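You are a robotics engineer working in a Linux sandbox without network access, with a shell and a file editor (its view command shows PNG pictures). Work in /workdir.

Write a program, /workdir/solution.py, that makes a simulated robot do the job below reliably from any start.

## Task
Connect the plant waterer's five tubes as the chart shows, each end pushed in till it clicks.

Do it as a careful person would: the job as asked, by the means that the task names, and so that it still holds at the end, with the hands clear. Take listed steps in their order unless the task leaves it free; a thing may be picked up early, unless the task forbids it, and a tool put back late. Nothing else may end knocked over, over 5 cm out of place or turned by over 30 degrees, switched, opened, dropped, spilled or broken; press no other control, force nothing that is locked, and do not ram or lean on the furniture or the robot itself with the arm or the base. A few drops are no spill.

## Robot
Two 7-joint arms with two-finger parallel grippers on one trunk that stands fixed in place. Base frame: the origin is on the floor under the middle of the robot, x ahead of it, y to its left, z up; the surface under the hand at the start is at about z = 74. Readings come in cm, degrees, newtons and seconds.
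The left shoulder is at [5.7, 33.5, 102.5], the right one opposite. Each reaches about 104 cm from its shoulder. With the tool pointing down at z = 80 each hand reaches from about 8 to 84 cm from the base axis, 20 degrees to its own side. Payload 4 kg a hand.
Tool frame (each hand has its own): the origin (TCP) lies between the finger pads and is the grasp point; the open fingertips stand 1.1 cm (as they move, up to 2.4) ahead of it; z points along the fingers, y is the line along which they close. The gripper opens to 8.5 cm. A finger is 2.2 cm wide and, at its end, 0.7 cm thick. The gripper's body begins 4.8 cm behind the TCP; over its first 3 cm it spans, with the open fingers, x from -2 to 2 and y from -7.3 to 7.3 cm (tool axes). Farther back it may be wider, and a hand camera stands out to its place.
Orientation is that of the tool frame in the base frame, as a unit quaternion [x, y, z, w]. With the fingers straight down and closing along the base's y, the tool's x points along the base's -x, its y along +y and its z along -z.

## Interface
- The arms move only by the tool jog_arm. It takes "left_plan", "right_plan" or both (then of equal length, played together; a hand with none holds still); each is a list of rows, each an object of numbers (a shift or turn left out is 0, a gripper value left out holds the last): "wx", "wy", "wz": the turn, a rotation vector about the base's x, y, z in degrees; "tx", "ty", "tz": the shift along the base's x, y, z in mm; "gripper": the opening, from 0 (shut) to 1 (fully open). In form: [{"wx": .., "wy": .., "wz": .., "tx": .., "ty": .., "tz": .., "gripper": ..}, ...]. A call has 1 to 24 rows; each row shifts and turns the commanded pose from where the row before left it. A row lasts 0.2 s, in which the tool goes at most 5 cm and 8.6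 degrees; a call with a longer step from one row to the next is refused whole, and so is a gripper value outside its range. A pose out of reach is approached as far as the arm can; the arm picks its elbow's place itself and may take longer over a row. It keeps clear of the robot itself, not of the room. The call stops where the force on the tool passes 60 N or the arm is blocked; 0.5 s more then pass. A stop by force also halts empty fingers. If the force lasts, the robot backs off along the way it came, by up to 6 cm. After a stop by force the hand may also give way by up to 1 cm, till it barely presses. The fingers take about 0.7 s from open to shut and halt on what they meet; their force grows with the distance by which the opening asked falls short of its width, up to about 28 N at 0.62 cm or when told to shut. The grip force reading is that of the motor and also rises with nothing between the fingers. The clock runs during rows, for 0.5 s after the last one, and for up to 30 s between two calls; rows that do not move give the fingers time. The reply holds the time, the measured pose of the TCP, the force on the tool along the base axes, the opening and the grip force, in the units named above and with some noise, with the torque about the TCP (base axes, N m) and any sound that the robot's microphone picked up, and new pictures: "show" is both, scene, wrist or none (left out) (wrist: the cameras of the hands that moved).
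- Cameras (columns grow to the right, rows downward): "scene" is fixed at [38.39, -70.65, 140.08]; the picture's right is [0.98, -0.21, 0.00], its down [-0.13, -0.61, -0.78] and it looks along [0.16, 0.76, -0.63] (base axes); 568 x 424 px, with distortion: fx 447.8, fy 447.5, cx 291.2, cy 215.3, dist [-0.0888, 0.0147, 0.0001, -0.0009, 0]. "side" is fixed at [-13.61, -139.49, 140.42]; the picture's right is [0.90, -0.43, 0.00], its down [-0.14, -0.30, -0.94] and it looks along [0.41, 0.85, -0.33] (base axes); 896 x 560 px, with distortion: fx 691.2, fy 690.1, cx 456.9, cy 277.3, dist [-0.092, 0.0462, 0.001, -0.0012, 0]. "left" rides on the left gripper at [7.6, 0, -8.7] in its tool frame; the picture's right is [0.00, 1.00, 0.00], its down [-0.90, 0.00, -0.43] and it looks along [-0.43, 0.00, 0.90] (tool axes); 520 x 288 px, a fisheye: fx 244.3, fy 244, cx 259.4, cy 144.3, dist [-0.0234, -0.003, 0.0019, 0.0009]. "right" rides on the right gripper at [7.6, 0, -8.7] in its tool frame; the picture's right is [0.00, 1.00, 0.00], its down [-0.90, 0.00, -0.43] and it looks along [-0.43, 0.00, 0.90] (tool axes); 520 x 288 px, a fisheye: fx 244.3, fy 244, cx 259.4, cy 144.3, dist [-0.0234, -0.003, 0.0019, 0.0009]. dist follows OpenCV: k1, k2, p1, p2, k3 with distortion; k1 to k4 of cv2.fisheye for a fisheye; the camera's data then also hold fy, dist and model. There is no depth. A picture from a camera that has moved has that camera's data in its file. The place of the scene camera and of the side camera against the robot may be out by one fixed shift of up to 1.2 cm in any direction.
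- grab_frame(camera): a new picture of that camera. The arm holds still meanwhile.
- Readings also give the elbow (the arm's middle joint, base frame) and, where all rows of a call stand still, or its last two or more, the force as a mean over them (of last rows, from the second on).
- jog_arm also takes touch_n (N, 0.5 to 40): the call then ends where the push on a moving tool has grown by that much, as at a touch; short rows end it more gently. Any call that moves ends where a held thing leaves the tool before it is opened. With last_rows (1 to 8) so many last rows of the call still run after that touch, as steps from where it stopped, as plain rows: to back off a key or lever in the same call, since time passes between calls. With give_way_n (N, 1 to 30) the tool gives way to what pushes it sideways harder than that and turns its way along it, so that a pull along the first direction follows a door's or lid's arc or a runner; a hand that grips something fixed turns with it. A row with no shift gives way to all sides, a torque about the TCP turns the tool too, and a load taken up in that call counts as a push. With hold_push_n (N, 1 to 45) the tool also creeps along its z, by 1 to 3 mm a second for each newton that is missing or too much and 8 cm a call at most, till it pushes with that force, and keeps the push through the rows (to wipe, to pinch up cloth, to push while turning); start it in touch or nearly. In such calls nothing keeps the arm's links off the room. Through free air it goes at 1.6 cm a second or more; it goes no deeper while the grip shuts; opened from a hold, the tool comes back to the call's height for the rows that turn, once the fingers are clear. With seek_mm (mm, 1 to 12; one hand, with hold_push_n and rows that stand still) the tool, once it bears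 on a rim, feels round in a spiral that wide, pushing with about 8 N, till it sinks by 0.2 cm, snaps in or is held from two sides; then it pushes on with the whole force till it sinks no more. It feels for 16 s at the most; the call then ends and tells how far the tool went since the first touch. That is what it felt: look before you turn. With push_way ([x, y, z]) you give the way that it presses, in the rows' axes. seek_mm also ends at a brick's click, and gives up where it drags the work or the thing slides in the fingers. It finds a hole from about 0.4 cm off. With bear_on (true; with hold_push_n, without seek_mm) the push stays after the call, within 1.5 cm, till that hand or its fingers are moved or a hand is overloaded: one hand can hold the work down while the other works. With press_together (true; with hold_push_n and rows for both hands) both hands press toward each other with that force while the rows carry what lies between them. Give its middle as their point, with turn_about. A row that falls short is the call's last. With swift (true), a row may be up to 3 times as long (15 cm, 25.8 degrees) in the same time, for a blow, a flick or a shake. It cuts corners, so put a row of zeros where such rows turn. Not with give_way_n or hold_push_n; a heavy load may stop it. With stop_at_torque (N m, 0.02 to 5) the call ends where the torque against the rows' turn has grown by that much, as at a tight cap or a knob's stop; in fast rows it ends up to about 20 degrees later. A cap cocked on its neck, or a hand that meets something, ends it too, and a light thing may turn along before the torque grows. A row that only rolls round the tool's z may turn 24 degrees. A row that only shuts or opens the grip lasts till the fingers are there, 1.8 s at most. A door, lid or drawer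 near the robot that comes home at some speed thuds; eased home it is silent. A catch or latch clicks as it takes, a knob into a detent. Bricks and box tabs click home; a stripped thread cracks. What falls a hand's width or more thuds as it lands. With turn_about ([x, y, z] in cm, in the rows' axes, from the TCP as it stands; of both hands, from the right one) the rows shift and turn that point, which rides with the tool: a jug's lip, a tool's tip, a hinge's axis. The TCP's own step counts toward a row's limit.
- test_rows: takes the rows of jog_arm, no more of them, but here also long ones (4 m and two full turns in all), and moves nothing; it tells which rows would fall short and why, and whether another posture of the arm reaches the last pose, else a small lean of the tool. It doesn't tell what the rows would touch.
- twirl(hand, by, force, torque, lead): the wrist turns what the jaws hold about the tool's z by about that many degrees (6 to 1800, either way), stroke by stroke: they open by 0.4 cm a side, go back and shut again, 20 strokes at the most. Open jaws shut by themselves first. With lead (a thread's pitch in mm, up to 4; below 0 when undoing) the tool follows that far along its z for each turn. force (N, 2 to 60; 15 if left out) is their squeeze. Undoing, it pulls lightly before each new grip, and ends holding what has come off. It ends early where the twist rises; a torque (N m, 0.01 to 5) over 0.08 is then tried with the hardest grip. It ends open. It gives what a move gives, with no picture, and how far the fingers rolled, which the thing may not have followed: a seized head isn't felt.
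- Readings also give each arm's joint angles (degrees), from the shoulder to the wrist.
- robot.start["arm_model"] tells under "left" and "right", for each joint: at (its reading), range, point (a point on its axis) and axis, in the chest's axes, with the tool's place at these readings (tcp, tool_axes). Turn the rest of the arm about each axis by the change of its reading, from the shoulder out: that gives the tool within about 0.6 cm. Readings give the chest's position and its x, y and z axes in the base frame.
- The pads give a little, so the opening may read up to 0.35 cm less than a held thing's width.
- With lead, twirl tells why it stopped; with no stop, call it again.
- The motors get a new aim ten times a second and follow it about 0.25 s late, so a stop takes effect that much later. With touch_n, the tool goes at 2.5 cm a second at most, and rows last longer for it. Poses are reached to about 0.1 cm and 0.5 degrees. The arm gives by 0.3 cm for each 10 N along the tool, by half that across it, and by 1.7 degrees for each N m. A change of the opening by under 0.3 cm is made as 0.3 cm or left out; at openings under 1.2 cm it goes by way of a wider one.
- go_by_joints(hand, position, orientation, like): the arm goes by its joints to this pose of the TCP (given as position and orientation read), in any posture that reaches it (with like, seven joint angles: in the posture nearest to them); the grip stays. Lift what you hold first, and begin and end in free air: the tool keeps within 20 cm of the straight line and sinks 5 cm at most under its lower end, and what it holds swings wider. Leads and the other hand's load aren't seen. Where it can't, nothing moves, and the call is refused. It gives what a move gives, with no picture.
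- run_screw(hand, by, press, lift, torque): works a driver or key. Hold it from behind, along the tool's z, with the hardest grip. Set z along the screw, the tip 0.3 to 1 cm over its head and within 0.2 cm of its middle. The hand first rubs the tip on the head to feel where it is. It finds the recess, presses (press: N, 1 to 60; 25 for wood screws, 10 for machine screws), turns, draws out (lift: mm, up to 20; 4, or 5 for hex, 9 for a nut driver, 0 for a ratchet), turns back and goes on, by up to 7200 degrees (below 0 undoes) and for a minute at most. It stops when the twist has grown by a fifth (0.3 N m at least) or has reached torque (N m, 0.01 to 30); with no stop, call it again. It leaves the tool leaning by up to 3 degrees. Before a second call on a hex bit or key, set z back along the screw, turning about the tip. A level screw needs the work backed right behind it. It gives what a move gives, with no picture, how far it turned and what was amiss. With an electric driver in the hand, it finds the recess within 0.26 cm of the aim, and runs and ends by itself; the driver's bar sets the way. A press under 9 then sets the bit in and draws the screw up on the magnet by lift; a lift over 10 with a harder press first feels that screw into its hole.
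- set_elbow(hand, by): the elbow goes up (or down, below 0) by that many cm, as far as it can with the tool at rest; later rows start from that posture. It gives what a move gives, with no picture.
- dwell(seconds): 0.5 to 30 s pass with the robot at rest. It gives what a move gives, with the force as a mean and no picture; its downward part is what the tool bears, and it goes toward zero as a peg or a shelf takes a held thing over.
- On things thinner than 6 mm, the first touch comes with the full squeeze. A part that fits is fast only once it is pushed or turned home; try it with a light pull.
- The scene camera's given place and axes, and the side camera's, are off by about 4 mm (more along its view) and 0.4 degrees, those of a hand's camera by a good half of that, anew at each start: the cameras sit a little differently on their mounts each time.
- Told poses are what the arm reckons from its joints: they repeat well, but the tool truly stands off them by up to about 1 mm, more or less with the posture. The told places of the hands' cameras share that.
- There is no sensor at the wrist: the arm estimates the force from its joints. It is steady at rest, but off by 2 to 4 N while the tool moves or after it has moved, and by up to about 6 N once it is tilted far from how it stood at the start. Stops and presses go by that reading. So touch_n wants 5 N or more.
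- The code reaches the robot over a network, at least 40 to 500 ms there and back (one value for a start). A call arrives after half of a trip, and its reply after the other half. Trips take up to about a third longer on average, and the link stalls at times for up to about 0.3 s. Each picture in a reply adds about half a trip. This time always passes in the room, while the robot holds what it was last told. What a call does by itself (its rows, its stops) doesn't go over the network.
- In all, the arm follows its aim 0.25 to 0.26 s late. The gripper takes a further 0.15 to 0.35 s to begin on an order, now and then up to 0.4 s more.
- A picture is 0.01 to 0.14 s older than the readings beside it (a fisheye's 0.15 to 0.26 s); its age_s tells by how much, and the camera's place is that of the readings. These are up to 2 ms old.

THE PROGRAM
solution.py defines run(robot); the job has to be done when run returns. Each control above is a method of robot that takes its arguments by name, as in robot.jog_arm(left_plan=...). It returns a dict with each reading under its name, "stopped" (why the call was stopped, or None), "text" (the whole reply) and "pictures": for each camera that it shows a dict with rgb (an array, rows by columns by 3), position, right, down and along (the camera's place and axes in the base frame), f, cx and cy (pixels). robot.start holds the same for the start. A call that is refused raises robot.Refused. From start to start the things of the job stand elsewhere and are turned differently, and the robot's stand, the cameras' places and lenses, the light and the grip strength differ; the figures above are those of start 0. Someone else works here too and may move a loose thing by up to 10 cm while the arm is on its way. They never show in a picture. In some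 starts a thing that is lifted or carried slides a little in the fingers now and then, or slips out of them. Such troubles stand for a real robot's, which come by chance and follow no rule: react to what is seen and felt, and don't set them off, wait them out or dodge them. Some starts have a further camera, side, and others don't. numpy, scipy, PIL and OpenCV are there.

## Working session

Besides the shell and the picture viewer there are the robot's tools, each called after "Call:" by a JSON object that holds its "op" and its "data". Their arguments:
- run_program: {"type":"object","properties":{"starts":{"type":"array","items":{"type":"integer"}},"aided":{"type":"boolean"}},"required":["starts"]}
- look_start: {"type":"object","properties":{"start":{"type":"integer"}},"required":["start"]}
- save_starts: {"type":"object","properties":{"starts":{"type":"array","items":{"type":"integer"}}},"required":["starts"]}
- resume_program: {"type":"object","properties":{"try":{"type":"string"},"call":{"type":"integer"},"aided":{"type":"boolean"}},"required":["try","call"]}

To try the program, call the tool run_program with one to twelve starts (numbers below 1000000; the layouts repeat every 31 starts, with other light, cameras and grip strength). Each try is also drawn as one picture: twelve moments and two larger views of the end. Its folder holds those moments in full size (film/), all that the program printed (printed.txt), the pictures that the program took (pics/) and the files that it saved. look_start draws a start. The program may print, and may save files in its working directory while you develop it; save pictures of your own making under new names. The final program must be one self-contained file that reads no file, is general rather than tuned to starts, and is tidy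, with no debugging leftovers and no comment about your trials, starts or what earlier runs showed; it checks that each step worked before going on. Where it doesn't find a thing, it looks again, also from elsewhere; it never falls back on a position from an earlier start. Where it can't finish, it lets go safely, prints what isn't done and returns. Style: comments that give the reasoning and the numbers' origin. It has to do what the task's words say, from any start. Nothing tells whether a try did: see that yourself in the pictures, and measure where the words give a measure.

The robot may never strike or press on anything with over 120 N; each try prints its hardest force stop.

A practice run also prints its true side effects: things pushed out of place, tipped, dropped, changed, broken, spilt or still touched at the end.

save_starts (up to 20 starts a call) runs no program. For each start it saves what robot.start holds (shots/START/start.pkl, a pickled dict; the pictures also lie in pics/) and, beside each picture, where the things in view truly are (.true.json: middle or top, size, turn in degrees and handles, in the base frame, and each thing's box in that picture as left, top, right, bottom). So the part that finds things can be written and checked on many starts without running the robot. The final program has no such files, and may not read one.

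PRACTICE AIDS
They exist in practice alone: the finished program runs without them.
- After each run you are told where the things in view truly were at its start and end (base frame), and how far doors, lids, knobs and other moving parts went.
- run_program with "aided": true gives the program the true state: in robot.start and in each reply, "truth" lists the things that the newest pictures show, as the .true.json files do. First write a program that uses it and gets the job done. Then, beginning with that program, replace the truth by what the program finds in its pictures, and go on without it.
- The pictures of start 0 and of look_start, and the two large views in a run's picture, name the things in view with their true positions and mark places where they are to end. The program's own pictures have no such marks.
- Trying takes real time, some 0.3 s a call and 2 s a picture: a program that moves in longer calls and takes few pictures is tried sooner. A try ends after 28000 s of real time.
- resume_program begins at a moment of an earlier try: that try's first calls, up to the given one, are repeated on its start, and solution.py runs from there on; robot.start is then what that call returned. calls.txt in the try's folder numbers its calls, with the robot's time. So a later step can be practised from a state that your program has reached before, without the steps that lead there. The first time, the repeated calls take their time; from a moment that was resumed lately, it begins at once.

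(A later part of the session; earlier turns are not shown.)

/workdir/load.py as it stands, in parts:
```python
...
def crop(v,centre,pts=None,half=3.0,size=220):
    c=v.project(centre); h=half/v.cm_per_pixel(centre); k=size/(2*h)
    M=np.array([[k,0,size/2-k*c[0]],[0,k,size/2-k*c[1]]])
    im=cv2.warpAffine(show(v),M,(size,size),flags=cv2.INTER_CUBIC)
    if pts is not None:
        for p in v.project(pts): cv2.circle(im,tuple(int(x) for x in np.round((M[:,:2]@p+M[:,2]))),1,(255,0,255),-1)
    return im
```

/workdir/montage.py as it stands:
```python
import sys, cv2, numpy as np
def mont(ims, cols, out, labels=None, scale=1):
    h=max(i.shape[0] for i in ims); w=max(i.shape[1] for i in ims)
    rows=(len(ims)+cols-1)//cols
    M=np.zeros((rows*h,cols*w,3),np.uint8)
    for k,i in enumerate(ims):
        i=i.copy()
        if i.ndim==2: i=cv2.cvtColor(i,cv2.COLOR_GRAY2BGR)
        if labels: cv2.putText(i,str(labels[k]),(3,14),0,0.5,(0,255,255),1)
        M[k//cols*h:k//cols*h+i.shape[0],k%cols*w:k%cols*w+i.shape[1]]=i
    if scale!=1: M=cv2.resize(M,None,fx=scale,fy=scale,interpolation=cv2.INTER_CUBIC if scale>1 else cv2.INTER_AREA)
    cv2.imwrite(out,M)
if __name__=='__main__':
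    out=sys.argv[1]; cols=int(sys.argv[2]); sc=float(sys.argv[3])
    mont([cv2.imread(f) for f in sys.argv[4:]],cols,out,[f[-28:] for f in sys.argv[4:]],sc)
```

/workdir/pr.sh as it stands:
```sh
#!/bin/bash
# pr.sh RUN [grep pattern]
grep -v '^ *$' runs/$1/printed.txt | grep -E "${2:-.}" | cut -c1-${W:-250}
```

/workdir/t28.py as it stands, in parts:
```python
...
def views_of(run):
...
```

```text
                                                                                                                                                                                                                                                                                                                                                                                                                                                                                                                                                                                                                                                                                                                                                                                                                                                                                                                                                                                                                                                                                                                                                                                                                                                                                                                                                                                                                                                                                                                                                                                                                                                                                                                                                                                                                                                                                                                                                                                                                                                                         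                                                                                                                                                                                                                                                                                                                                                                                                                                                                                            
real 1498 sim 799.5 calls 366

start 112: the program ran to its end; ended at 1239 s after 523 calls; force stops 0; side effects: wt yellow tube is still touched; picture: runs/017_start112/film.png
truly, at the start (base frame, cm): blue tube middle [32.6, 32.3, 74.8]; blue tube connector middle [40.5, 37.5, 74.7], turned -65.0 degrees; blue tube connector middle [42.4, 33.5, 74.7], turned -65.0 degrees; black tube middle [24.7, 29.7, 74.4]; black tube connector middle [34.3, 28.8, 74.7], turned -109.0 degrees; black tube connector middle [32.9, 24.6, 74.7], turned -109.0 degrees; green tube middle [36.2, 27.0, 74.4]; green tube connector middle [45.2, 23.3, 74.7], turned -126.0 degrees; green tube connector middle [42.6, 19.8, 74.7], turned -126.0 degrees; red tube middle [23.2, -17.0, 74.5]; red tube connector middle [30.1, -10.2, 74.8], turned -58.0 degrees; red tube connector middle [32.2, -13.7, 74.7], turned -57.0 degrees; yellow tube middle [25.6, -17.0, 74.6]; yellow tube connector middle [34.8, -20.2, 74.7], turned -122.0 degrees; yellow tube connector middle [32.4, -23.7, 74.7], turned -121.0 degrees; dip tube middle [48.8, 45.5, 79.9], turned 90.0 degrees
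truly, at the end (base frame, cm): blue tube middle [47.4, -6.6, 89.6]; blue tube connector middle [53.0, -14.6, 83.0], turned 121.0 degrees; blue tube connector middle [42.7, -0.9, 80.7], turned 113.0 degrees; black tube middle [28.2, 29.7, 74.4]; black tube connector middle [38.1, 28.6, 74.7], turned -111.0 degrees; black tube connector middle [35.1, 22.5, 74.7], turned -121.0 degrees; green tube middle [47.5, -4.9, 90.9]; green tube connector middle [52.9, -6.4, 82.9], turned 141.0 degrees; green tube connector middle [42.9, -4.7, 80.7], turned 118.0 degrees; red tube middle [46.5, 4.2, 90.8]; red tube connector middle [52.7, 1.8, 83.0], turned -172.0 degrees; red tube connector middle [42.3, 6.7, 80.7], turned -140.0 degrees; yellow tube middle [17.3, -22.8, 74.4]; yellow tube connector middle [26.9, -20.6, 74.7], turned -90.0 degrees; yellow tube connector middle [26.6, -26.0, 74.7], turned -95.0 degrees; sealed water tank middle [56.0, 24.8, 79.6], turned -80.0 degrees
                                                                                                                                                                                                                                                                                                                                                                                                                                                                                                                                                                                                                                                                                                                                                                                                                                                                                                                                                                                                                                                                                                                                                                                                                                                                                                                                                                                                                                                                 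                                                                                                                                                                                                                                                                                                                                                                                                                                                                                                                                                                                                                                                                                                                                                                                                                                                                                                                                                                                                                                                                                                   
real 3000 sim 1239.1 calls 523

start 118: the program ran to its end; ended at 1190 s after 475 calls; force stops 0; side effects: none; picture: runs/017_start118/film.png
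truly, at the start (base frame, cm): blue tube middle [33.4, 32.6, 74.4]; blue tube connector middle [42.1, 36.5, 74.7], turned -79.0 degrees; blue tube connector middle [43.1, 32.2, 74.7], turned -79.0 degrees; black tube middle [39.5, 27.0, 74.4]; black tube connector middle [48.9, 29.2, 74.7], turned -90.0 degrees; black tube connector middle [48.9, 24.8, 74.7], turned -90.0 degrees; green tube middle [29.2, 23.8, 74.4]; green tube connector middle [38.6, 22.9, 74.8], turned -111.0 degrees; green tube connector middle [37.4, 18.1, 74.7], turned -114.0 degrees; red tube middle [39.2, -18.9, 74.8]; red tube connector middle [46.9, -13.6, 74.7], turned 133.0 degrees; red tube connector middle [47.7, -15.9, 74.8], turned 102.0 degrees; yellow tube middle [35.0, -20.1, 74.6]; yellow tube connector middle [44.3, -21.6, 74.7], turned -111.0 degrees; yellow tube connector middle [43.6, -24.3, 74.7], turned -104.0 degrees; dip tube middle [50.2, 45.5, 79.9], turned 90.0 degrees
truly, at the end (base frame, cm): blue tube middle [52.5, -6.0, 89.4]; blue tube connector middle [58.0, -14.4, 83.0], turned 137.0 degrees; blue tube connector middle [46.8, -0.7, 80.7], turned 118.0 degrees; black tube middle [53.4, 18.1, 90.5]; black tube connector middle [46.2, 10.7, 80.7], turned 71.0 degrees; black tube connector middle [60.0, 28.1, 86.3], turned 30.0 degrees; green tube middle [52.1, -4.5, 90.9]; green tube connector middle [58.0, -6.3, 82.9], turned 139.0 degrees; green tube connector middle [46.9, -4.5, 80.7], turned 119.0 degrees; red tube middle [40.3, -20.1, 74.5]; red tube connector middle [47.5, -14.2, 74.7], turned 139.0 degrees; red tube connector middle [48.4, -16.2, 74.9], turned 107.0 degrees; yellow tube middle [51.5, 6.3, 90.9]; yellow tube connector middle [57.6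, 10.1, 83.1], turned 175.0 degrees; yellow tube connector middle [46.6, 3.1, 80.7], turned -161.0 degrees; sealed water tank middle [59.5, 28.0, 79.6], turned -78.0 degrees
                                                                                                                                                                                                                                                                                                                                                                                                                                                                                                                                                                                                                                                                                                                                                                                                                                                                                                                                                                                                                                                                                                                                                                                                                                                                                                                                                                                                                                                                                                                                                                                                                                                                                                                                                                                                                                                                                                                                                                                                                                                                                                                                                                                                                                                                                                                  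                                                                                                                                                                                                                                                  
real 1751 sim 1189.5 calls 475

start 100: the program ran to its end; ended at 1084 s after 461 calls; force stops 0; side effects: none; picture: runs/017_start100/film.png
truly, at the start (base frame, cm): blue tube middle [43.4, 43.5, 74.4]; blue tube connector middle [53.1, 43.5, 74.7], turned -103.0 degrees; blue tube connector middle [52.0, 39.2, 74.7], turned -103.0 degrees; black tube middle [31.5, 31.6, 74.4]; black tube connector middle [41.1, 32.8, 74.7], turned -97.0 degrees; black tube connector middle [40.6, 28.4, 74.7], turned -97.0 degrees; green tube middle [28.8, 6.2, 74.3]; green tube connector middle [36.4, 12.2, 74.7], turned -65.0 degrees; green tube connector middle [38.2, 8.2, 74.7], turned -65.0 degrees; red tube middle [35.3, -3.4, 74.5]; red tube connector middle [44.3, -4.0, 74.9], turned 96.0 degrees; red tube connector middle [43.9, -6.7, 74.7], turned 62.0 degrees; yellow tube middle [37.3, -16.8, 74.4]; yellow tube connector middle [46.6, -18.2, 74.7], turned -112.0 degrees; yellow tube connector middle [45.9, -21.0, 74.7], turned -104.0 degrees; drip pump middle [47.9, 8.1, 76.8], turned -90.0 degrees
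truly, at the end (base frame, cm): blue tube middle [53.3, -2.3, 90.4]; blue tube connector middle [58.2, -9.9, 83.1], turned 136.0 degrees; blue tube connector middle [49.1, 4.2, 80.7], turned 116.0 degrees; black tube middle [55.5, 21.2, 91.3]; black tube connector middle [49.2, 15.7, 80.7], turned 67.0 degrees; black tube connector middle [61.8, 29.6, 86.3], turned 27.0 degrees; green tube middle [53.9, 0.6, 90.9]; green tube connector middle [58.6, -1.7, 82.9], turned 138.0 degrees; green tube connector middle [49.1, 0.5, 80.7], turned 114.0 degrees; red tube middle [35.5, -3.6, 74.7]; red tube connector middle [44.5, -4.7, 74.8], turned 95.0 degrees; red tube connector middle [44.3, -6.5, 74.8], turned 63.0 degrees; yellow tube middle [53.6, 10.9, 90.9]; yellow tube connector middle [59.0, 14.7, 82.9], turned -180.0 degrees; yellow tube connector middle [49.1, 8.1, 80.7], turned -146.0 degrees; sealed water tank middle [61.3, 29.6, 79.6], turned -88.0 degrees
                                                                                                                                                                                                                                                                                                                                                                                                                                                                                                                                                                                                                                                                                                                                                                                                                                                                                                                                                                                                                                                                                                                                                                                                                                                                                                                                                                                                                                                                            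                                                                                                                                                                                                                                                                                                                                                                                                                                                                                                                                                                                                                                                                                                                                                                                                                                                                                                                                                                                                                                                                                        
real 1719 sim 1083.9 calls 461

start 121: the program ran to its end; ended at 847 s after 408 calls; force stops 0; side effects: none; picture: runs/017_start121/film.png
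truly, at the start (base frame, cm): blue tube middle [39.4, 27.1, 74.4]; blue tube connector middle [49.1, 27.5, 74.7], turned -101.0 degrees; blue tube connector middle [48.2, 23.2, 74.7], turned -101.0 degrees; black tube middle [37.2, 14.9, 74.4]; black tube connector middle [46.3, 18.4, 74.7], turned -83.0 degrees; black tube connector middle [46.8, 14.0, 74.7], turned -82.0 degrees; green tube middle [32.9, 0.0, 74.3]; green tube connector middle [41.8, 4.0, 74.7], turned -79.0 degrees; green tube connector middle [42.6, -0.3, 74.7], turned -79.0 degrees; red tube middle [34.9, -21.6, 74.3]; red tube connector middle [43.9, -19.5, 74.9], turned 110.0 degrees; red tube connector middle [43.9, -22.6, 74.7], turned 76.0 degrees; yellow tube middle [36.4, -30.1, 74.4]; yellow tube connector middle [45.8, -31.6, 74.7], turned -114.0 degrees; yellow tube connector middle [44.3, -35.9, 74.7], turned -113.0 degrees; sealed water tank middle [63.3, 18.5, 79.6], turned -95.0 degrees
truly, at the end (base frame, cm): blue tube middle [57.6, -16.7, 90.3]; blue tube connector middle [63.0, -23.8, 82.9], turned 138.0 degrees; blue tube connector middle [52.6, -10.6, 80.7], turned 115.0 degrees; black tube middle [58.0, 8.8, 90.9]; black tube connector middle [63.8, 18.5, 86.3], turned -117.0 degrees; black tube connector middle [52.1, 0.8, 80.7], turned -68.0 degrees; green tube middle [57.9, -13.7, 90.8]; green tube connector middle [63.2, -15.5, 83.0], turned 138.0 degrees; green tube connector middle [52.7, -14.4, 80.7], turned 113.0 degrees; red tube middle [57.0, -5.2, 90.7]; red tube connector middle [63.3, -7.4, 82.9], turned -135.0 degrees; red tube connector middle [52.3, -3.0, 80.8], turned -120.0 degrees; yellow tube middle [58.1, -4.0, 90.7]; yellow tube connector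 middle [52.5, -6.8, 80.8], turned 64.0 degrees; yellow tube connector middle [63.5, 0.8, 82.9], turned 41.0 degrees; dip tube middle [55.2, 35.5, 79.9], turned 90.0 degrees
                                                                                                                                                                                                                                                                                                                                                                                                                                                                                                                                                                                                                                                                                                                                                                                                                                                                                                                                                                                                                                                                                                                                                                                                                                                                                                                                                                                                                                                                                                                                                                                                                                                                                                                                                                                                                                                                                                                                                                                                                                                                                                                                                                                                                                                                                                                  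                                                                                                                                                                                                                                                   
real 1567 sim 847.1 calls 408
```

```bash
cd /workdir; for s in 101 94 98 103 96 97 102 107 112 118 100 121; do echo "=== $s"; W=110 ./pr.sh 017_start$s 'MISHAP|DONE|MOVED|Traceback|Error|Not done|All five' | awk '{print}' | sed 's/ l \[.*//' | uniq -f2 -c | head -24; done
```

```text
=== 101
      1 [79 152s] DONE red
      1 [152 318s] DONE yellow
      1 [223 473s] DONE green
      1 [296 607s] DONE blue
     10 [310 640s] MISHAP no plug lies there within reach
      1 Not done, these tubes aren't connected: black
=== 94
      1 [81 172s] DONE red
      1 [151 306s] DONE yellow
      1 [222 470s] DONE blue
      1 [293 612s] DONE green
      1 [367 765s] DONE black
      1 All five tubes are connected; each end clicked.
=== 98
      1 [88 177s] MISHAP the plug didn't click
      1    [93 189.2] MOVED drip pump [44.  -2.  76.8] -> [48.1  0.6 80.1] hands [ 56.35   3.88 100.64] [ 42.04 -27.  
      1    [98 195.3] MOVED drip pump [48.1  0.6 80.1] -> [48.1  2.1 77.5] hands [52.97  2.28 89.92] [ 42.02 -27.   11
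      1 [117 228s] MISHAP the plug didn't click
      1    [120 233.0] MOVED drip pump [48.1  2.1 77.5] -> [47.9  0.7 79.9] hands [ 56.27   3.88 100.48] [ 42.01 -27. 
      1    [125 239.0] MOVED drip pump [47.9  0.7 79.9] -> [48.   2.  77.4] hands [53.16  2.39 89.87] [ 41.99 -27.   1
      1 [144 272s] MISHAP the plug didn't click
      1 [185 362s] DONE red
      1 [255 511s] DONE yellow
      1 [326 674s] DONE blue
      7 [343 708s] MISHAP the left hand met something
      1 [511 1119s] DONE black
      2 [593 1301s] MISHAP the plug didn't click
      1    [649 1395.1] MOVED herb trough [59.6 -3.4 79.6] -> [59.5 -2.2 79.6] hands [ 41.99  27.05 114.01] [57.81 -8.
      1 [649 1395s] MISHAP the plug didn't click
      1 Not done, these tubes aren't connected: green
=== 103
      1 [77 147s] DONE red
      1 [148 278s] DONE yellow
      1 [220 438s] DONE green
      1    [239 474.6] MOVED black tube [33.1 19.5 74.7] -> [20.5 22.1 74.4] hands [ 32.95  21.53 102.91] [ 42.   -27.
      1 [291 571s] DONE blue
      1 [365 717s] DONE black
      1 All five tubes are connected; each end clicked.
=== 96
      1 [78 150s] DONE red
      1 [148 278s] DONE yellow
      2 [228 451s] MISHAP the plug didn't click
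      1 [310 574s] DONE green
      1 [343 654s] MISHAP the hanging plug has moved
      2 [349 667s] MISHAP the right hand fell short
      1 [433 849s] DONE black
     10 [450 904s] MISHAP the left hand met something
      1 Not done, these tubes aren't connected: blue
=== 97
      1 [77 173s] DONE red
      1 [148 327s] DONE yellow
      1 [219 503s] DONE green
      1    [239 557.0] MOVED black tube [42.2 28.2 74.4] -> [46.5 30.1 75.2] hands [ 54.93  33.56 103.01] [ 42.02 -26.
      1 [290 656s] DONE blue
      1 [364 853s] DONE black
      1 All five tubes are connected; each end clicked.
=== 102
      1 [77 166s] DONE red
      1 [147 312s] DONE yellow
      1 [218 484s] DONE green
      1 [291 664s] DONE blue
      1 [364 822s] DONE black
      1 All five tubes are connected; each end clicked.
=== 107
      1 [76 156s] DONE red
      1    [95 209.6] MOVED pot holder [ 56.  -49.   75.8] -> [ 58.  -46.9  76.8] hands [ 41.98  27.07 113.98] [ 48.84
      1 [148 330s] DONE yellow
      1 [219 496s] DONE green
      1 [290 639s] DONE blue
      1 [363 793s] DONE black
      1 All five tubes are connected; each end clicked.
=== 112
      1    [25 50.7] MOVED yellow tube [ 25.6 -17.   74.6] -> [ 17.3 -22.8  74.4] hands [ 41.98  27.05 113.99] [ 32.17
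      1 [79 149s] DONE red
      2 [94 176s] MISHAP no plug lies there within reach
      1 [127 250s] MISHAP the left hand has no hold of the plug
      2 [143 286s] MISHAP no plug lies there within reach
      1 [232 468s] DONE blue
      1    [259 567.6] MOVED black tube [24.7 29.7 74.4] -> [28.2 29.7 74.4] hands [ 42.61  19.66 103.02] [ 41.92 -26.
      1 [311 661s] DONE green
      5 [327 700s] MISHAP no plug lies there within reach
     10 [396 860s] MISHAP no loose plug is in sight
      1 Not done, these tubes aren't connected: black, yellow
=== 118
      2 [23 62s] MISHAP the right hand met something
      1 [58 161s] MISHAP the right hand has no hold of the plug
      1    [76 194.4] MOVED red tube [ 39.2 -18.9  74.8] -> [ 39.9 -20.1  74.6] hands [ 41.97  26.97 114.04] [ 43.4  -
      1 [128 292s] DONE yellow
      7 [147 354s] MISHAP the right hand met something
      1 [328 905s] DONE blue
      1 [399 1039s] DONE green
      1 [471 1182s] DONE black
      1 Not done, these tubes aren't connected: red
=== 100
      1 [23 65s] MISHAP the right hand met something
      1 [40 110s] MISHAP the right hand has no hold of the plug
      8 [58 165s] MISHAP the right hand met something
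      1 [241 620s] DONE yellow
      1 [312 782s] DONE green
      1 [385 926s] DONE blue
      1 [457 1076s] DONE black
      1 Not done, these tubes aren't connected: red
=== 121
      3 [32 73s] MISHAP the hanging plug isn't in sight
      1 [118 254s] DONE red
      1 [188 388s] DONE yellow
      1 [259 546s] DONE green
      1 [332 688s] DONE blue
      1 [405 841s] DONE black
      1 All five tubes are connected; each end clicked.
```

```bash
cd /workdir && W=260 ./pr.sh 017_start101 | sed -n '/DONE blue/,$p' | head -24; echo ======; W=260 ./pr.sh 017_start98 | head -70
```

```text
[296 607s] DONE blue
[303 619s] found {'black': (array([44.82, 21.18]), 0.81, 0.0)}
[310 640s] grasps []
black tube: no plug lies there within reach
[310 640s] MISHAP no plug lies there within reach l [ 43.95  16.26 101.  ] F[ 1.2  0.4 -0.1] w2.77 q[-17  28 -61  92  25  75 142] | r [ 41.98 -26.99 114.  ] F[2.2 0.6 2.3] w8.46 q[ -80   21 -117   98   30   75  145]
[315 646s] found {'black': (array([44.67, 21.18]), 0.77, 0.0)}
[320 651s] grasps []
black tube: no plug lies there within reach
[320 651s] MISHAP no plug lies there within reach l [ 43.81  16.16 101.02] F[ 0.2 -0.3 -0.7] w2.77 q[-16  28 -60  92  25  75 142] | r [ 41.97 -27.02 114.02] F[ 2.2 -1.   0.5] w8.46 q[ -79   22 -117   98   31   76  145]
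[327 659s] found {'black': (array([44.82, 21.18]), 0.94, 0.0)}
[332 664s] grasps []
black tube: no plug lies there within reach
[332 664s] MISHAP no plug lies there within reach l [ 44.03  16.26 101.1 ] F[-0.2  0.8 -1.1] w2.77 q[-17  28 -62  92  26  75 141] | r [ 41.99 -26.95 114.  ] F[1.5 0.2 1. ] w8.46 q[ -77   23 -117   98   32   76  143]
[337 670s] found {'black': (array([44.97, 21.03]), 0.86, 0.0)}
[342 675s] grasps []
black tube: no plug lies there within reach
[342 675s] MISHAP no plug lies there within reach l [ 44.11  16.04 101.02] F[-2.2  1.3 -0.4] w2.77 q[-16  28 -61  92  26  75 141] | r [ 42.02 -27.   113.97] F[ 2.9 -0.4  0.9] w8.46 q[ -76   24 -117   98   34   77  141]
[347 682s] found {'black': (array([44.97, 21.03]), 0.77, 0.0)}
[352 687s] grasps []
black tube: no plug lies there within reach
[352 687s] MISHAP no plug lies there within reach l [ 44.09  16.01 100.98] F[ 0.2 -1.4 -1.9] w2.77 q[-16  28 -60  92  25  75 142] | r [ 41.99 -26.91 114.07] F[ 2.7 -0.5 -1. ] w8.46 q[ -76   23 -117   98   33   77  142]
[357 694s] found {'black': (array([44.82, 21.18]), 0.9, 0.0)}
[362 699s] grasps []
black tube: no plug lies there within reach
======
   [0 0] NEW drip pump [44.  -2.  76.8]
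   [7 11.1] NEW sealed water tank [57.7 24.4 79.6]
[10 13s] mount [ 0.34 -0.   -0.23] 0.89
[10 13s] mount [0.14 0.09 0.24] 0.91
[10 13s] pump 0.73 [44.8 -2.6 79. ] 0.0
[10 13s] trough 0.81 [57.5 -3.6 81.2] 3.0
[10 13s] tank 0.63 [58.  24.3 84.6] -3.0
[14 30s] found {'red': (array([ 45.  , -15.45]), 1.0, 0.0), 'yellow': (array([ 49.95, -31.05]), 1.0, 0.0)}
[19 36s] grasps [(array([ 45., -20.]), 90, 0.0), (array([ 45., -20.]), 55, 0.7), (array([ 45., -20.]), 45, 0.9), (array([ 45., -15.]), 90, 1.3), (array([ 45., -15.]), 55, 2.4), (array([ 45., -15.]), 45, 2.8)]
[22 46s] near 90 [ 45.15 -19.73  74.7 ] [ 45.14 -19.68  74.73] [ 1.    0.07 -0.05] 1.0 true [ 45.3 -19.6  74.7]
[24 52s] picked r [ 45.23 -19.73  76.71] F[-0.66 -0.62  2.55] w1.39 q[-14  52 -50 110  54  48 116] [ 0. -0.  2.] [-0.12  0.02  2.01]
[33 77s] viewed l [ 45.62  10.71 112.48] F[ 2.   2.2 -2. ] w8.53 q[ -43   27  -75   88   -4   66 -118] | r [ 40.76  -0.32 121.33] F[ 1.5 -1.6 -0.6] w1.39 q[ 10  22 -78  73  52  95 -75] [-0.11  0.01  2.05]
[33 77s] hanging [ 50.    0.  102.5] 1.0 [ 50.39  -4.59 101.79] [-0.32 -0.05 -0.94] 0.89 true [ 50.3  -4.  102.1]
   [36 86.9] NEW herb trough [59.6 -3.4 79.6]
[37 87s] close [ 50.37  -4.68 101.79] [-0.32 -0.05 -0.95] 0.71 true [-0.07  0.68  0.31]
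[41 93s] took l [ 50.93  -3.58 103.51] F[ 0.54  0.9  -0.44] w1.39 q[  -8   48  -58   69    0   68 -133] [ 0.23 -0.    2.04] true [ 0.27 -0.01  1.53]
[42 96s] swap l [ 49.82   9.82 117.47] F[ 0.5 -0.1 -1.4] w1.39 q[  14   34  -42   42   25  112 -143] | r [ 39.85   1.29 107.54] F[ 1.5 -0.5  0.8] w1.39 q[ 12  27 -73  95  57  78 -93] [ 0.31 -0.03  1.49]
[50 115s] viewed l [ 49.79   9.79 117.51] F[0.6 0.9 0.3] w1.39 q[  14   34  -42   42   25  112 -143] | r [ 40.97  -2.52 112.5 ] F[2.3 0.1 1.5] w8.47 q[ -1  15 -75  97  50  70 100] [0.33 0.   1.53]
[50 115s] hanging [ 51.38   2.38 102.5 ] 1.0 [ 45.94   3.06 104.83] [ 0.01  0.27 -0.96] 0.98 true [ 46.    3.1 104.8]
[54 122s] close [ 45.9    3.08 104.84] [ 0.01  0.27 -0.96] 0.96 true [ 0.1   0.02 -0.04]
[58 128s] took r [ 44.87   2.52 106.51] F[ 1.53 -0.61  1.22] w1.36 q[  2  19 -65 106  59  46  84] [0.15 0.   2.07] true [0.11 0.   2.13]
[60 131s] recheck 0.67 0.67 [0.  0.5 0. ] 0.0
[60 131s] recheck 0.8 0.8 [ 0.3 -0.2  0. ] 0.0
[60 131s] over l [ 55.81   3.71 103.85] F[-1.1  3.1 -2.1] w1.39 q[ -16   31  -53   90    6   42 -145] | r [ 41.22   1.26 106.86] F[2.8 0.1 0.3] w1.36 q[ 12  30 -65  81  42  82 102] [0.25 0.   1.58] [ 0.08 -0.06  2.11]
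[70 141s] port [44.8   1.22 79.6 ] [45.11  1.73 79.55] 0.82 slide 0.05
[70 141s] port [57.28  0.52 81.8 ] [57.75  0.67 81.75] 0.95 slide -0.33
[73 147s] hover l [57.35  1.52 85.85] F[ 1.6  2.5 -1.7] w1.39 q[  -6   46  -41  100   14   16 -146] | r [44.07  1.73 83.97] F[1.7 0.6 1.9] w1.36 q[ 30  45 -44 113  88  58  50] [ 0.27 -0.04  1.57] [ 0.08 -0.03  2.1 ]
   [74 150.3] jog_arm stopped: stopped in row 14 (right hand): the force on the tool changed by as much as was asked; the commanded pose now lies on the row's line, as far along as the tool got | ['heard: snap']
[74 150s] pushed right (0, 0) [ 0.08  0.06 -0.99] [ 0.8 -0.8  0.9] 1.36 1 [0.13 0.01 2.1 ]
   [76 154.3] jog_arm stopped: stopped in row 10 (left hand): the force on the tool changed by as much as was asked; the commanded pose now lies on the row's line, as far along as the tool got | []
[76 154s] pushed left (0, 0) [ 0.02  0.04 -0.09] [-1.7  3.  -0.4] 1.39 0 [ 0.27 -0.02  1.5 ]
   [78 157.8] jog_arm stopped: stopped in row 9 (left hand): the force on the tool changed by as much as was asked; the commanded pose now lies on the row's line, as far along as the tool got | []
[78 158s] pushed left (0.3, 0) [-0.06  0.21 -0.08] [-0.4  1.9  0.4] 1.39 0 [ 0.29 -0.03  1.5 ]
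   [80 161.8] jog_arm stopped: stopped in row 10 (left hand): the force on the tool changed by as much as was asked; the commanded pose now lies on the row's line, as far along as the tool got | []
[80 162s] pushed left (-0.3, 0) [ 0.12 -0.35 -0.34] [-1.5  1.7 -0.2] 1.39 0 [ 0.29 -0.01  1.55]
   [82 165.5] jog_arm stopped: stopped in row 10 (left hand): the force on the tool changed by as much as was asked; the commanded pose now lies on the row's line, as far along as the tool got | []
[82 166s] pushed left (0, 0.25) [-0.1  -0.15 -0.32] [-0.3 -0.2  0.5] 1.39 0 [ 0.29 -0.02  1.58]
   [84 169.0] jog_arm stopped: stopped in row 9 (left hand): the force on the tool changed by as much as was asked; the commanded pose now lies on the row's line, as far along as the tool got | []
[84 169s] pushed left (0, -0.25) [-0.07  0.05 -0.31] [-2.2 -0.2  2. ] 1.39 0 [ 0.27 -0.06  1.49]
   [86 173.2] jog_arm stopped: stopped in row 10 (left hand): the force on the tool changed by as much as was asked; the commanded pose now lies on the row's line, as far along as the tool got | []
[86 173s] pushed left (0.55, 0) [-0.06  0.56 -0.53] [-0.3  0.4 -0.2] 1.36 0 [ 0.23 -0.04  1.48]
   [88 177.2] jog_arm stopped: stopped in row 9 (left hand): the force on the tool changed by as much as was asked; the commanded pose now lies on the row's line, as far along as the tool got | []
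[88 177s] pushed left (-0.55, 0) [ 0.33 -0.28 -0.46] [-0.7  4.1 -1.8] 1.39 0 [ 0.25 -0.06  1.56]
red tube: the plug didn't click
[88 177s] MISHAP the plug didn't click l [57.66  1.23 84.93] F[-0.7  4.1 -1.8] w1.39 q[  -3   46  -37  100    8   15 -141] | r [44.01  1.79 82.52] F[ 2.2 -0.2  0.6] w2.29 q[ 31  47 -42 113  90  58  48]
   [93 189.2] MOVED drip pump [44.  -2.  76.8] -> [48.1  0.6 80.1] hands [ 56.35   3.88 100.64] [ 42.04 -27.   113.99]
[94 189s] recheck 0.83 0.83 [-0.  -0.2  0. ] 0.0
[94 189s] over l [ 56.35   3.88 100.64] F[-1.9  2.7 -8.5] w1.36 q[   8   34  -30   74   10   63 -151] | r [ 42.04 -27.   113.99] F[0.5 0.8 0.3] w8.53 q[ -80   22 -117   98   30   75  145] [ 0.34 -0.01  1.61] [-10.85  29.42  19.9 ]
   [98 195.3] MOVED drip pump [48.1  0.6 80.1] -> [48.1  2.1 77.5] hands [52.97  2.28 89.92] [ 42.02 -27.   113.99]
[101 198s] port [57.75  0.67 81.8 ] [57.77  0.68 81.77] 0.94 slide 0.03
[104 202s] hover l [57.34  1.57 85.77] F[ 2.   2.1 -0.3] w1.36 q[  -3   45  -36  100    1   15 -134] | r [ 42.02 -27.   113.99] F[0.4 0.6 0.2] w8.53 q[ -80   22 -117   98   30   75  145] [ 0.32 -0.01  1.57] [-6.69 26.55 34.04]
   [105 205.9] jog_arm stopped: stopped in row 14 (left hand): the force on the tool changed by as much as was asked; the commanded pose now lies on the row's line, as far along as the tool got | []
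[105 206s] pushed left (0, 0) [ 0.09 -0.23 -0.62] [ 2.7  0.3 -0.1] 1.36 0 [ 0.26 -0.02  1.58]
   [107 209.7] jog_arm stopped: stopped in row 9 (left hand): the force on the tool changed by as much as was asked; the commanded pose now lies on the row's line, as far along as the tool got | []
[107 210s] pushed left (0.3, 0) [-0.13  0.4  -0.59] [ 0.4 -1.2 -0.3] 1.36 0 [ 0.2  -0.03  1.55]
   [109 213.1] jog_arm stopped: stopped in row 7 (left hand): the force on the tool changed by as much as was asked; the commanded pose now lies on the row's line, as far along as the tool got | []
[109 213s] pushed left (-0.3, 0) [ 0.08  0.09 -0.58] [-4.2  4.2  0.8] 1.36 0 [ 0.24 -0.04  1.54]
   [111 216.8] jog_arm stopped: stopped in row 10 (left hand): the force on the tool changed by as much as was asked; the commanded pose now lies on the row's line, as far along as the tool got | []
[111 217s] pushed left (0, 0.25) [-0.04 -0.03 -0.62] [-1.5  1.8 -1.6] 1.36 0 [ 0.3  -0.09  1.57]
   [113 220.4] jog_arm stopped: stopped in row 9 (left hand): the force on the tool changed by as much as was asked; the commanded pose now lies on the row's line, as far along as the tool got | []
[113 220s] pushed left (0, -0.25) [ 0.05 -0.02 -0.62] [-3.3  1.8 -1.1] 1.36 0 [ 0.27 -0.09  1.58]
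   [115 224.3] jog_arm stopped: stopped in row 10 (left hand): the force on the tool changed by as much as was asked; the commanded pose now lies on the row's line, as far along as the tool got | []
[115 224s] pushed left (0.55, 0) [ 0.01  0.43 -0.64] [-2.6  0.2 -1.7] 1.36 0 [ 0.3  -0.04  1.55]
   [117 228.3] jog_arm stopped: stopped in row 9 (left hand): the force on the tool changed by as much as was asked; the commanded pose now lies on the row's line, as far along as the tool got | []
[117 228s] pushed left (-0.55, 0) [ 0.37 -0.1  -0.76] [-2.9  5.  -0.5] 1.36 0 [ 0.24 -0.02  1.57]
red tube: the plug didn't click
[117 228s] MISHAP the plug didn't click l [57.71  1.42 84.63] F[-2.9  5.  -0.5] w1.36 q[  -1   45  -33  100   -4   14 -130] | r [ 41.99 -26.99 114.01] F[0.4 0.3 0.2] w8.53 q[ -80   22 -117   98   31   75  145]
   [120 233.0] MOVED drip pump [48.1  2.1 77.5] -> [47.9  0.7 79.9] hands [ 56.27   3.88 100.48] [ 42.01 -27.   114.  ]
[121 233s] recheck 0.8 0.8 [-0.6 -0.2  0. ] 0.0
[121 233s] over l [ 56.27   3.88 100.48] F[-2.2  0.5 -9.8] w1.36 q[  14   32  -20   75    2   62 -145] | r [ 42.01 -27.   114.  ] F[ 0.6 -1.3  0.4] w8.53 q[ -80   22 -117   98   31   75  145] [0.18 0.02 1.49] [-10.86  29.32  19.92]
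```

```bash
cd /workdir && ls runs | tr '\n' ' '; echo; W=230 ./pr.sh 017_start100 | sed -n '7,40p'; echo =====; W=230 ./pr.sh 017_start118 | sed -n '7,32p'
```

```text
003_start4 004_start2 005_start2 006_start13 006_start14 006_start19 006_start25 006_start3 006_start9 007_start0 007_start2 007_start6 008_start0 008_start2 008_start6 009_start2 010_start0 010_start14 010_start2 010_start6 011_start0 011_start14 011_start2 011_start5 011_start6 011_start8 012_start6 013_start6 014_start6 015_start0 015_start1 015_start10 015_start11 015_start12 015_start13 015_start15 015_start16 015_start2 015_start5 015_start6 015_start8 016_start39 017_start100 017_start101 017_start102 017_start103 017_start107 017_start112 017_start118 017_start121 017_start94 017_start96 017_start97 017_start98 
   [11 41.0] NEW pot holder [ 51.  -34.   75.8]
   [13 43.6] NEW herb trough [60.2  2.6 79.6]
[14 44s] found {'red': (array([44.25, -3.9 ]), 0.93, 0.04), 'yellow': (array([ 46.5 , -18.15]), 1.0, 0.0), 'green': (array([37.95,  8.1 ]), 1.0, 0.0)}
[19 50s] grasps [(array([44., -7.]), 90, 1.0), (array([44., -7.]), 55, 1.7), (array([44., -7.]), 45, 1.8), (array([44., -4.]), 90, 2.1), (array([44., -4.]), 55, 2.2)]
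[22 61s] near 90 [43.7  -6.59 74.69] [43.7  -6.51 74.66] [ 0.88 -0.48  0.  ] 0.94 true [43.9 -6.7 74.7]
   [23 65.4] jog_arm stopped: stopped in row 8 (right hand): the force on the tool changed by as much as was asked; the commanded pose now lies on the row's line, as far along as the tool got | []
red tube: the right hand met something
[23 65s] MISHAP the right hand met something l [ 42.01  26.98 114.01] F[-1.8 -1.  -1.3] w8.53 q[ -62   20  -77   84    0   86 -105] | r [43.82 -6.57 77.63] F[ 0.2 -0.7  1.7] w2.88 q[  8  50 -43 102  46  47  78]
   [26 71.7] NEW sealed water tank [61.3 29.6 79.6]
[29 75s] found {'red': (array([43.65, -6.45]), 0.96, 0.0), 'yellow': (array([ 46.5 , -18.15]), 1.0, 0.0), 'green': (array([37.95,  8.1 ]), 1.0, 0.0)}
[34 81s] grasps [(array([44., -6.]), 90, 3.0), (array([44., -6.]), 55, 1.6), (array([44., -6.]), 45, 1.6), (array([44., -4.]), 90, 1.9), (array([44., -4.]), 55, 1.9), (array([41., -5.]), 90, 1.3), (array([41., -5.]), 55, 1.3), (ar
[38 104s] near 55 [40.87 -4.6  74.7 ] [41.11 -4.65 74.7 ] [ 0.94 -0.33 -0.06] 0.58 true [44.3 -3.9 74.9]
[40 110s] picked r [40.45 -4.38 76.87] F[0.86 3.13 0.73] w0.45 q[  32   53  -42  116   86   63 -153] [-0.49  0.    2.19] [ 2.01 -1.49  3.53]
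red tube: the right hand has no hold of the plug
[40 110s] MISHAP the right hand has no hold of the plug l [ 42.05  27.   113.99] F[-1.07  0.77 -1.79] w8.53 q[ -62   19  -76   84   -1   86 -104] | r [40.45 -4.38 76.87] F[0.86 3.13 0.73] w0.45 q[  32   53  -42  116   86   63 -153
[48 132s] found {'red': (array([43.95, -6.3 ]), 0.93, 0.0), 'yellow': (array([ 46.5 , -18.15]), 1.0, 0.0), 'green': (array([37.95,  8.1 ]), 1.0, 0.0)}
[53 138s] grasps [(array([44., -6.]), 90, 3.9), (array([44., -6.]), 55, 2.4), (array([44., -6.]), 45, 2.5), (array([44., -4.]), 90, 2.6), (array([44., -4.]), 55, 2.7), (array([44., -4.]), 45, 2.7)]
[57 161s] near 55 [43.8  -6.02 74.7 ] [43.81 -5.97 74.69] [ 0.89 -0.44 -0.07] 0.92 true [44.1 -6.2 74.7]
   [58 165.3] jog_arm stopped: stopped in row 8 (right hand): the force on the tool changed by as much as was asked; the commanded pose now lies on the row's line, as far along as the tool got | []
red tube: the right hand met something
[58 165s] MISHAP the right hand met something l [ 42.01  27.04 113.99] F[-1.2 -0.4 -1.8] w8.53 q[ -62   18  -75   84   -2   86 -103] | r [42.62 -5.23 77.82] F[1.2 2.  2.6] w2.85 q[  33   51  -38  113   82   62 -153]
[65 185s] found {'red': (array([43.95, -6.3 ]), 0.93, 0.0), 'yellow': (array([ 46.5 , -18.15]), 1.0, 0.0), 'green': (array([37.95,  8.1 ]), 1.0, 0.0)}
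[70 192s] grasps [(array([44., -6.]), 90, 3.8), (array([44., -6.]), 55, 4.4), (array([44., -6.]), 45, 2.4), (array([44., -4.]), 90, 2.7), (array([44., -4.]), 55, 4.8), (array([44., -4.]), 45, 2.8)]
[74 215s] near 45 [43.81 -6.13 74.7 ] [43.83 -6.08 74.7 ] [ 0.89 -0.45 -0.11] 0.93 true [44.1 -6.3 74.7]
   [75 219.3] jog_arm stopped: stopped in row 9 (right hand): the force on the tool changed by as much as was asked; the commanded pose now lies on the row's line, as far along as the tool got | []
red tube: the right hand met something
[75 219s] MISHAP the right hand met something l [ 42.04  27.03 114.01] F[-1.2 -0.7 -1. ] w8.53 q[ -62   18  -74   85   -2   86 -103] | r [42.17 -5.13 77.74] F[3.6 1.5 1.6] w2.85 q[  39   54  -36  113   84   69 -160]
[82 240s] found {'red': (array([43.95, -6.3 ]), 0.93, 0.1), 'yellow': (array([ 46.5 , -18.15]), 1.0, 0.0), 'green': (array([38.1 ,  8.25]), 1.0, 0.0)}
[87 246s] grasps [(array([44., -6.]), 90, 3.8), (array([44., -6.]), 55, 4.4), (array([44., -6.]), 45, 4.4), (array([44., -4.]), 90, 2.7), (array([44., -4.]), 55, 4.8), (array([44., -4.]), 45, 4.8)]
[90 257s] near 90 [44.1  -4.28 74.7 ] [44.12 -4.3  74.72] [0.99 0.08 0.09] 0.85 true [44.3 -4.4 74.8]
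   [91 260.6] jog_arm stopped: stopped in row 6 (right hand): the force on the tool changed by as much as was asked; the commanded pose now lies on the row's line, as far along as the tool got | []
red tube: the right hand met something
[91 261s] MISHAP the right hand met something l [ 42.01  27.01 114.02] F[-1.2  0.  -1.2] w8.53 q[ -62   17  -73   85   -3   86 -102] | r [43.65 -4.34 80.18] F[0.7 0.8 0.7] w2.8 q[ 11  47 -45 103  50  47 104]
[97 270s] found {'red': (array([43.95, -6.3 ]), 0.92, 0.0), 'yellow': (array([ 46.5 , -18.15]), 1.0, 0.0), 'green': (array([38.1 ,  8.25]), 1.0, 0.0)}
=====
   [11 39.3] NEW herb trough [59.4 -2.2 79.6]
[14 42s] found {'red': (array([ 47.4 , -16.05]), 0.93, 0.72), 'yellow': (array([ 43.95, -21.6 ]), 1.0, 0.89)}
   [18 47.7] NEW pot holder [ 51.  -39.   75.8]
[19 48s] grasps [(array([ 47., -14.]), 90, 0.8), (array([ 47., -14.]), 55, 1.2), (array([ 47., -14.]), 45, 1.4), (array([ 47., -14.]), 35, 1.6), (array([ 47., -16.]), 90, 0.8), (array([ 47., -16.]), 55, 1.5), (array([ 47., -16.]),
[22 58s] near 90 [ 47.48 -16.07  74.71] [ 47.49 -16.02  74.73] [0.97 0.22 0.08] 0.93 true [ 47.7 -15.9  74.8]
   [23 62.5] jog_arm stopped: stopped in row 8 (right hand): the force on the tool changed by as much as was asked; the commanded pose now lies on the row's line, as far along as the tool got | []
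red tube: the right hand met something
[23 62s] MISHAP the right hand met something l [ 42.    27.02 114.03] F[-0.7  0.2 -0.4] w8.52 q[ -63   20  -77   84   -1   86 -104] | r [ 47.31 -16.08  77.79] F[-0.9 -1.5  1.6] w2.81 q[-10  51 -51 109  60  46 119]
   [26 68.0] NEW sealed water tank [59.5 28.  79.6]
[29 71s] found {'red': (array([ 46.5, -13.8]), 0.93, 0.67), 'yellow': (array([ 43.95, -21.6 ]), 1.0, 0.76)}
[36 96s] grasps [(array([ 47., -14.]), 90, 0.7), (array([ 47., -14.]), 55, 1.3), (array([ 47., -14.]), 45, 1.5), (array([ 48., -16.]), 90, 2.9), (array([ 48., -16.]), 55, 1.6), (array([ 45., -16.]), 90, 1.5), (array([ 45., -16.]),
[40 124s] near 90 [ 46.8  -13.92  74.69] [ 46.8  -13.89  74.7 ] [ 0.73  0.69 -0.03] 0.93 true [ 46.9 -13.6  74.7]
   [41 128.3] jog_arm stopped: stopped in row 8 (right hand): the force on the tool changed by as much as was asked; the commanded pose now lies on the row's line, as far along as the tool got | []
red tube: the right hand met something
[41 128s] MISHAP the right hand met something l [ 42.01  27.03 113.98] F[-0.8  1.4 -0.7] w8.52 q[ -63   19  -76   85   -1   86 -103] | r [ 46.97 -13.81  77.7 ] F[-0.9 -0.5  2. ] w2.81 q[ -5  53 -50 102  51  52 155]
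[47 138s] found {'red': (array([ 46.8, -13.8]), 0.93, 0.74), 'yellow': (array([ 44.1, -21.6]), 1.0, 0.86)}
[53 145s] grasps [(array([ 47., -14.]), 90, 2.9), (array([ 47., -14.]), 55, 1.2), (array([ 47., -14.]), 45, 1.4), (array([ 48., -16.]), 90, 2.8), (array([ 48., -16.]), 55, 1.5), (array([ 48., -16.]), 45, 1.7), (array([ 44., -16.])
[56 156s] near 90 [ 44.22 -16.49  74.7 ] [ 44.17 -16.46  74.68] [ 0.95  0.31 -0.  ] 0.66 true [ 47.7 -15.9  74.8]
[58 161s] picked r [ 44.06 -16.53  76.8 ] F[-0.49  0.21 -0.81] w0.41 q[ -6  48 -45 114  56  40 123] [0. 0. 2.] [-3.45 -0.9   2.15]
red tube: the right hand has no hold of the plug
[58 161s] MISHAP the right hand has no hold of the plug l [ 41.98  26.96 114.03] F[-0.79  1.45 -0.62] w8.52 q[ -62   18  -75   85   -2   86 -103] | r [ 44.06 -16.53  76.8 ] F[-0.49  0.21 -0.81] w0.41 q[ -6  48 -45 114  56  40 123]
[65 171s] found {'red': (array([ 47.1, -14.4]), 0.93, 0.64), 'yellow': (array([ 43.35, -24.3 ]), 1.0, 0.51)}
[70 176s] grasps [(array([ 43., -24.]), 90, 0.2), (array([ 43., -24.]), 55, 0.8), (array([ 43., -24.]), 45, 1.0), (array([ 44., -21.]), 90, 0.3), (array([ 44., -21.]), 55, 0.8), (array([ 44., -21.]), 45, 1.0)]
[73 186s] near 90 [ 43.24 -24.33  74.71] [ 43.3  -24.32  74.72] [ 0.97 -0.24 -0.03] 1.0 true [ 43.6 -24.3  74.7]
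[75 192s] picked r [ 43.37 -24.37  76.75] F[-1.25 -0.33 -0.34] w1.39 q[-15  46 -41 114  44  40 112] [-0. -0.  2.] [-0.25  0.01  2.04]
   [76 194.4] MOVED red tube [ 39.2 -18.9  74.8] -> [ 39.9 -20.1  74.6] hands [ 41.97  26.97 114.04] [ 43.4  -24.42 103.01]
```

```bash
cd /workdir && cat t28.py t34.py calls.py load.py frames.py | head -120
```

```text
# per-view fits of a hanging plug against the truth
from load import *
import re,sys
np.set_printoptions(precision=2,suppress=True,linewidth=200)
def views_of(run):
    log=pickle.load(open(f'runs/{run}/log.pkl','rb')); txt=open(f'runs/{run}/printed.txt').read()
    M=[np.array(m.split(),float) for m in re.findall(r'mount \[(.*?)\]',txt)]; mount=dict(zip(('left','right'),M))
    last=log[0][2]; grey={}; out={}
    for i,(n,k,r) in enumerate(log):
        if 'left_position' in r: last=r
        if n=='grab_frame':
            a=k['camera']; A=Rotation.from_quat(last[a+'_orientation']).as_matrix(); p=np.array(last[a+'_position'])
            if a not in grey: grey[a]=View(r['pictures'][a]).grey
            def make(r=r,a=a,A=A,p=p,w=last[a+'_width']):
                v=View(r['pictures'][a],grey[a],A@mount[a])
                for c in finger_bodies(w): v.hide(p+c@A.T)
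                v.pose=(p,A); v.truth=r.get('truth',[]); v.hand=a; v.opening=w
                return v
            out[i]=make
    return log,txt,out
if __name__=='__main__':
    log,txt,V=views_of(sys.argv[1]); col=sys.argv[2]; ims=[]
    for i in eval(sys.argv[3]):
        if i not in V: continue
        v=V[i](); t=min((t for t in v.truth if t['name']==col+' tube connector'),key=lambda t:t['centre'][2]); c=np.array(t['centre'])
        ax=eval(sys.argv[4]); ray=unit(c-v.eye); F=np.column_stack([ray,unit(np.cross(ray,Z)),np.cross(ray,unit(np.cross(ray,Z)))])
        p=refine_plug([v],col,Plug(c,ax),(0.02,1,1),0.1,F)
        print(i,c,t['tilt'],'off',(p.place-c)@F,p.score,'dist',dist(c,v.eye),'ray',ray)
        ims.append(crop(v,c,plug_outline(v,c,unit(ax))[0]))
    mont(ims,5,'tmp/a.png',['']*len(ims),1)
from t28 import *
log,txt,V=views_of(sys.argv[1]); j=int(sys.argv[2]); col=sys.argv[3]
vs=[V[i]() for i in sorted(V) if i<=j][-2:]
T=[t for t in vs[0].truth if t['name']==col+' tube connector']; c=np.array(T[0]['centre']); print([t['centre'] for t in T])
axes=directions(Z,180,11); axes=axes[abs(np.arcsin(axes[:,2]))<0.45]
for p in find_plugs(vs,col,grid(np.maximum(c-[7,7,1.5],[0,-99,LYING-0.4]),c+[7,7,1.6],0.2),axes,4): print(p.place,p.axis,round(p.score,2),[round(tail_score(v,col,p),2) for v in vs],refine_plug(vs,col,p).score)
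mont([show(v) for v in vs],2,'tmp/a.png',['','',''],1.2)
import sys,pickle,numpy as np
np.set_printoptions(precision=1,suppress=True,linewidth=200)
log=pickle.load(open(f'runs/{sys.argv[1]}/log.pkl','rb'))
for i in range(int(sys.argv[2]),min(int(sys.argv[3])+1,len(log))):
    n,k,r=log[i]
    if n=='grab_frame': continue
    who=[a for a in('left','right') if a+'_plan' in k or k.get('hand')==a]
    ex=[l for l in r['text'].split('\n') if not l.startswith(('left_','right_','chest','time_s')) and 'joints allow' not in l]
    print(i,r['time_s'],n[:5],*[f"{a[0]} n{len(k.get(a+'_plan',[]))} {np.array(r[a+'_position'])} q{np.round(r[a+'_joint angles']).astype(int)} F{np.array(r[a+'_contact_force'])}" for a in who],ex or '')
import glob,pickle,time
exec(''.join(open(f).read() for f in sorted(glob.glob('/workdir/src/*.py'))))
from montage import mont
def show(v,scale=1):
    return cv2.resize(np.clip(v.rgb[...,::-1]*125,0,255).astype(np.uint8),None,fx=scale,fy=scale,interpolation=cv2.INTER_CUBIC)
def crop(v,centre,pts=None,half=3.0,size=220):
    c=v.project(centre); h=half/v.cm_per_pixel(centre); k=size/(2*h)
    M=np.array([[k,0,size/2-k*c[0]],[0,k,size/2-k*c[1]]])
    im=cv2.warpAffine(show(v),M,(size,size),flags=cv2.INTER_CUBIC)
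    if pts is not None:
        for p in v.project(pts): cv2.circle(im,tuple(int(x) for x in np.round((M[:,:2]@p+M[:,2]))),1,(255,0,255),-1)
    return im
import sys
from load import *
def frames(run):
    log=pickle.load(open(f'runs/{run}/log.pkl','rb'))
    return [(i,k['camera'],r) for i,(n,k,r) in enumerate(log) if n=='grab_frame']
if __name__=='__main__':
    fr=frames(sys.argv[1]); sel=eval(sys.argv[2]) if len(sys.argv)>2 else range(len(fr))
    sc=float(sys.argv[3]) if len(sys.argv)>3 else 0.75; cols=int(sys.argv[4]) if len(sys.argv)>4 else 4
    sel=[j for j in sel if -len(fr)<=j<len(fr)]
    mont([fr[j][2]['pictures'][fr[j][1]]['rgb'][...,::-1] for j in sel],cols,'tmp/a.png',[f'{j} {fr[j][1][0]} call {fr[j][0]}' for j in sel],sc)
    print(len(fr))
```

```bash
cd /workdir && cat > t35.py <<'EOF'
# crops of the views around the true plugs of a colour: t35.py RUN:call:colour ...
from t28 import *
ims=[];L=[]
for a in sys.argv[1:]:
    run,j,col=a.split(':'); j=int(j)
    log,txt,V=views_of(run)
    ks=[i for i in sorted(V) if i<=j][-3:]
    for i in ks:
        v=V[i](); T=[np.array(t['centre']) for t in v.truth if t['name']==col+' tube connector']
        c=np.mean(T,0) if T else np.array([45,0,74.7])
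        ims.append(crop(v,c-[2,0,0],None,half=9,size=400)); L.append(f'{run[4:]} {i}')
mont(ims,3,'tmp/a.png',L,1)
EOF
python3 t35.py 017_start100:22:red 017_start118:22:red 017_start96:449:blue
```

```text
(no output)
```

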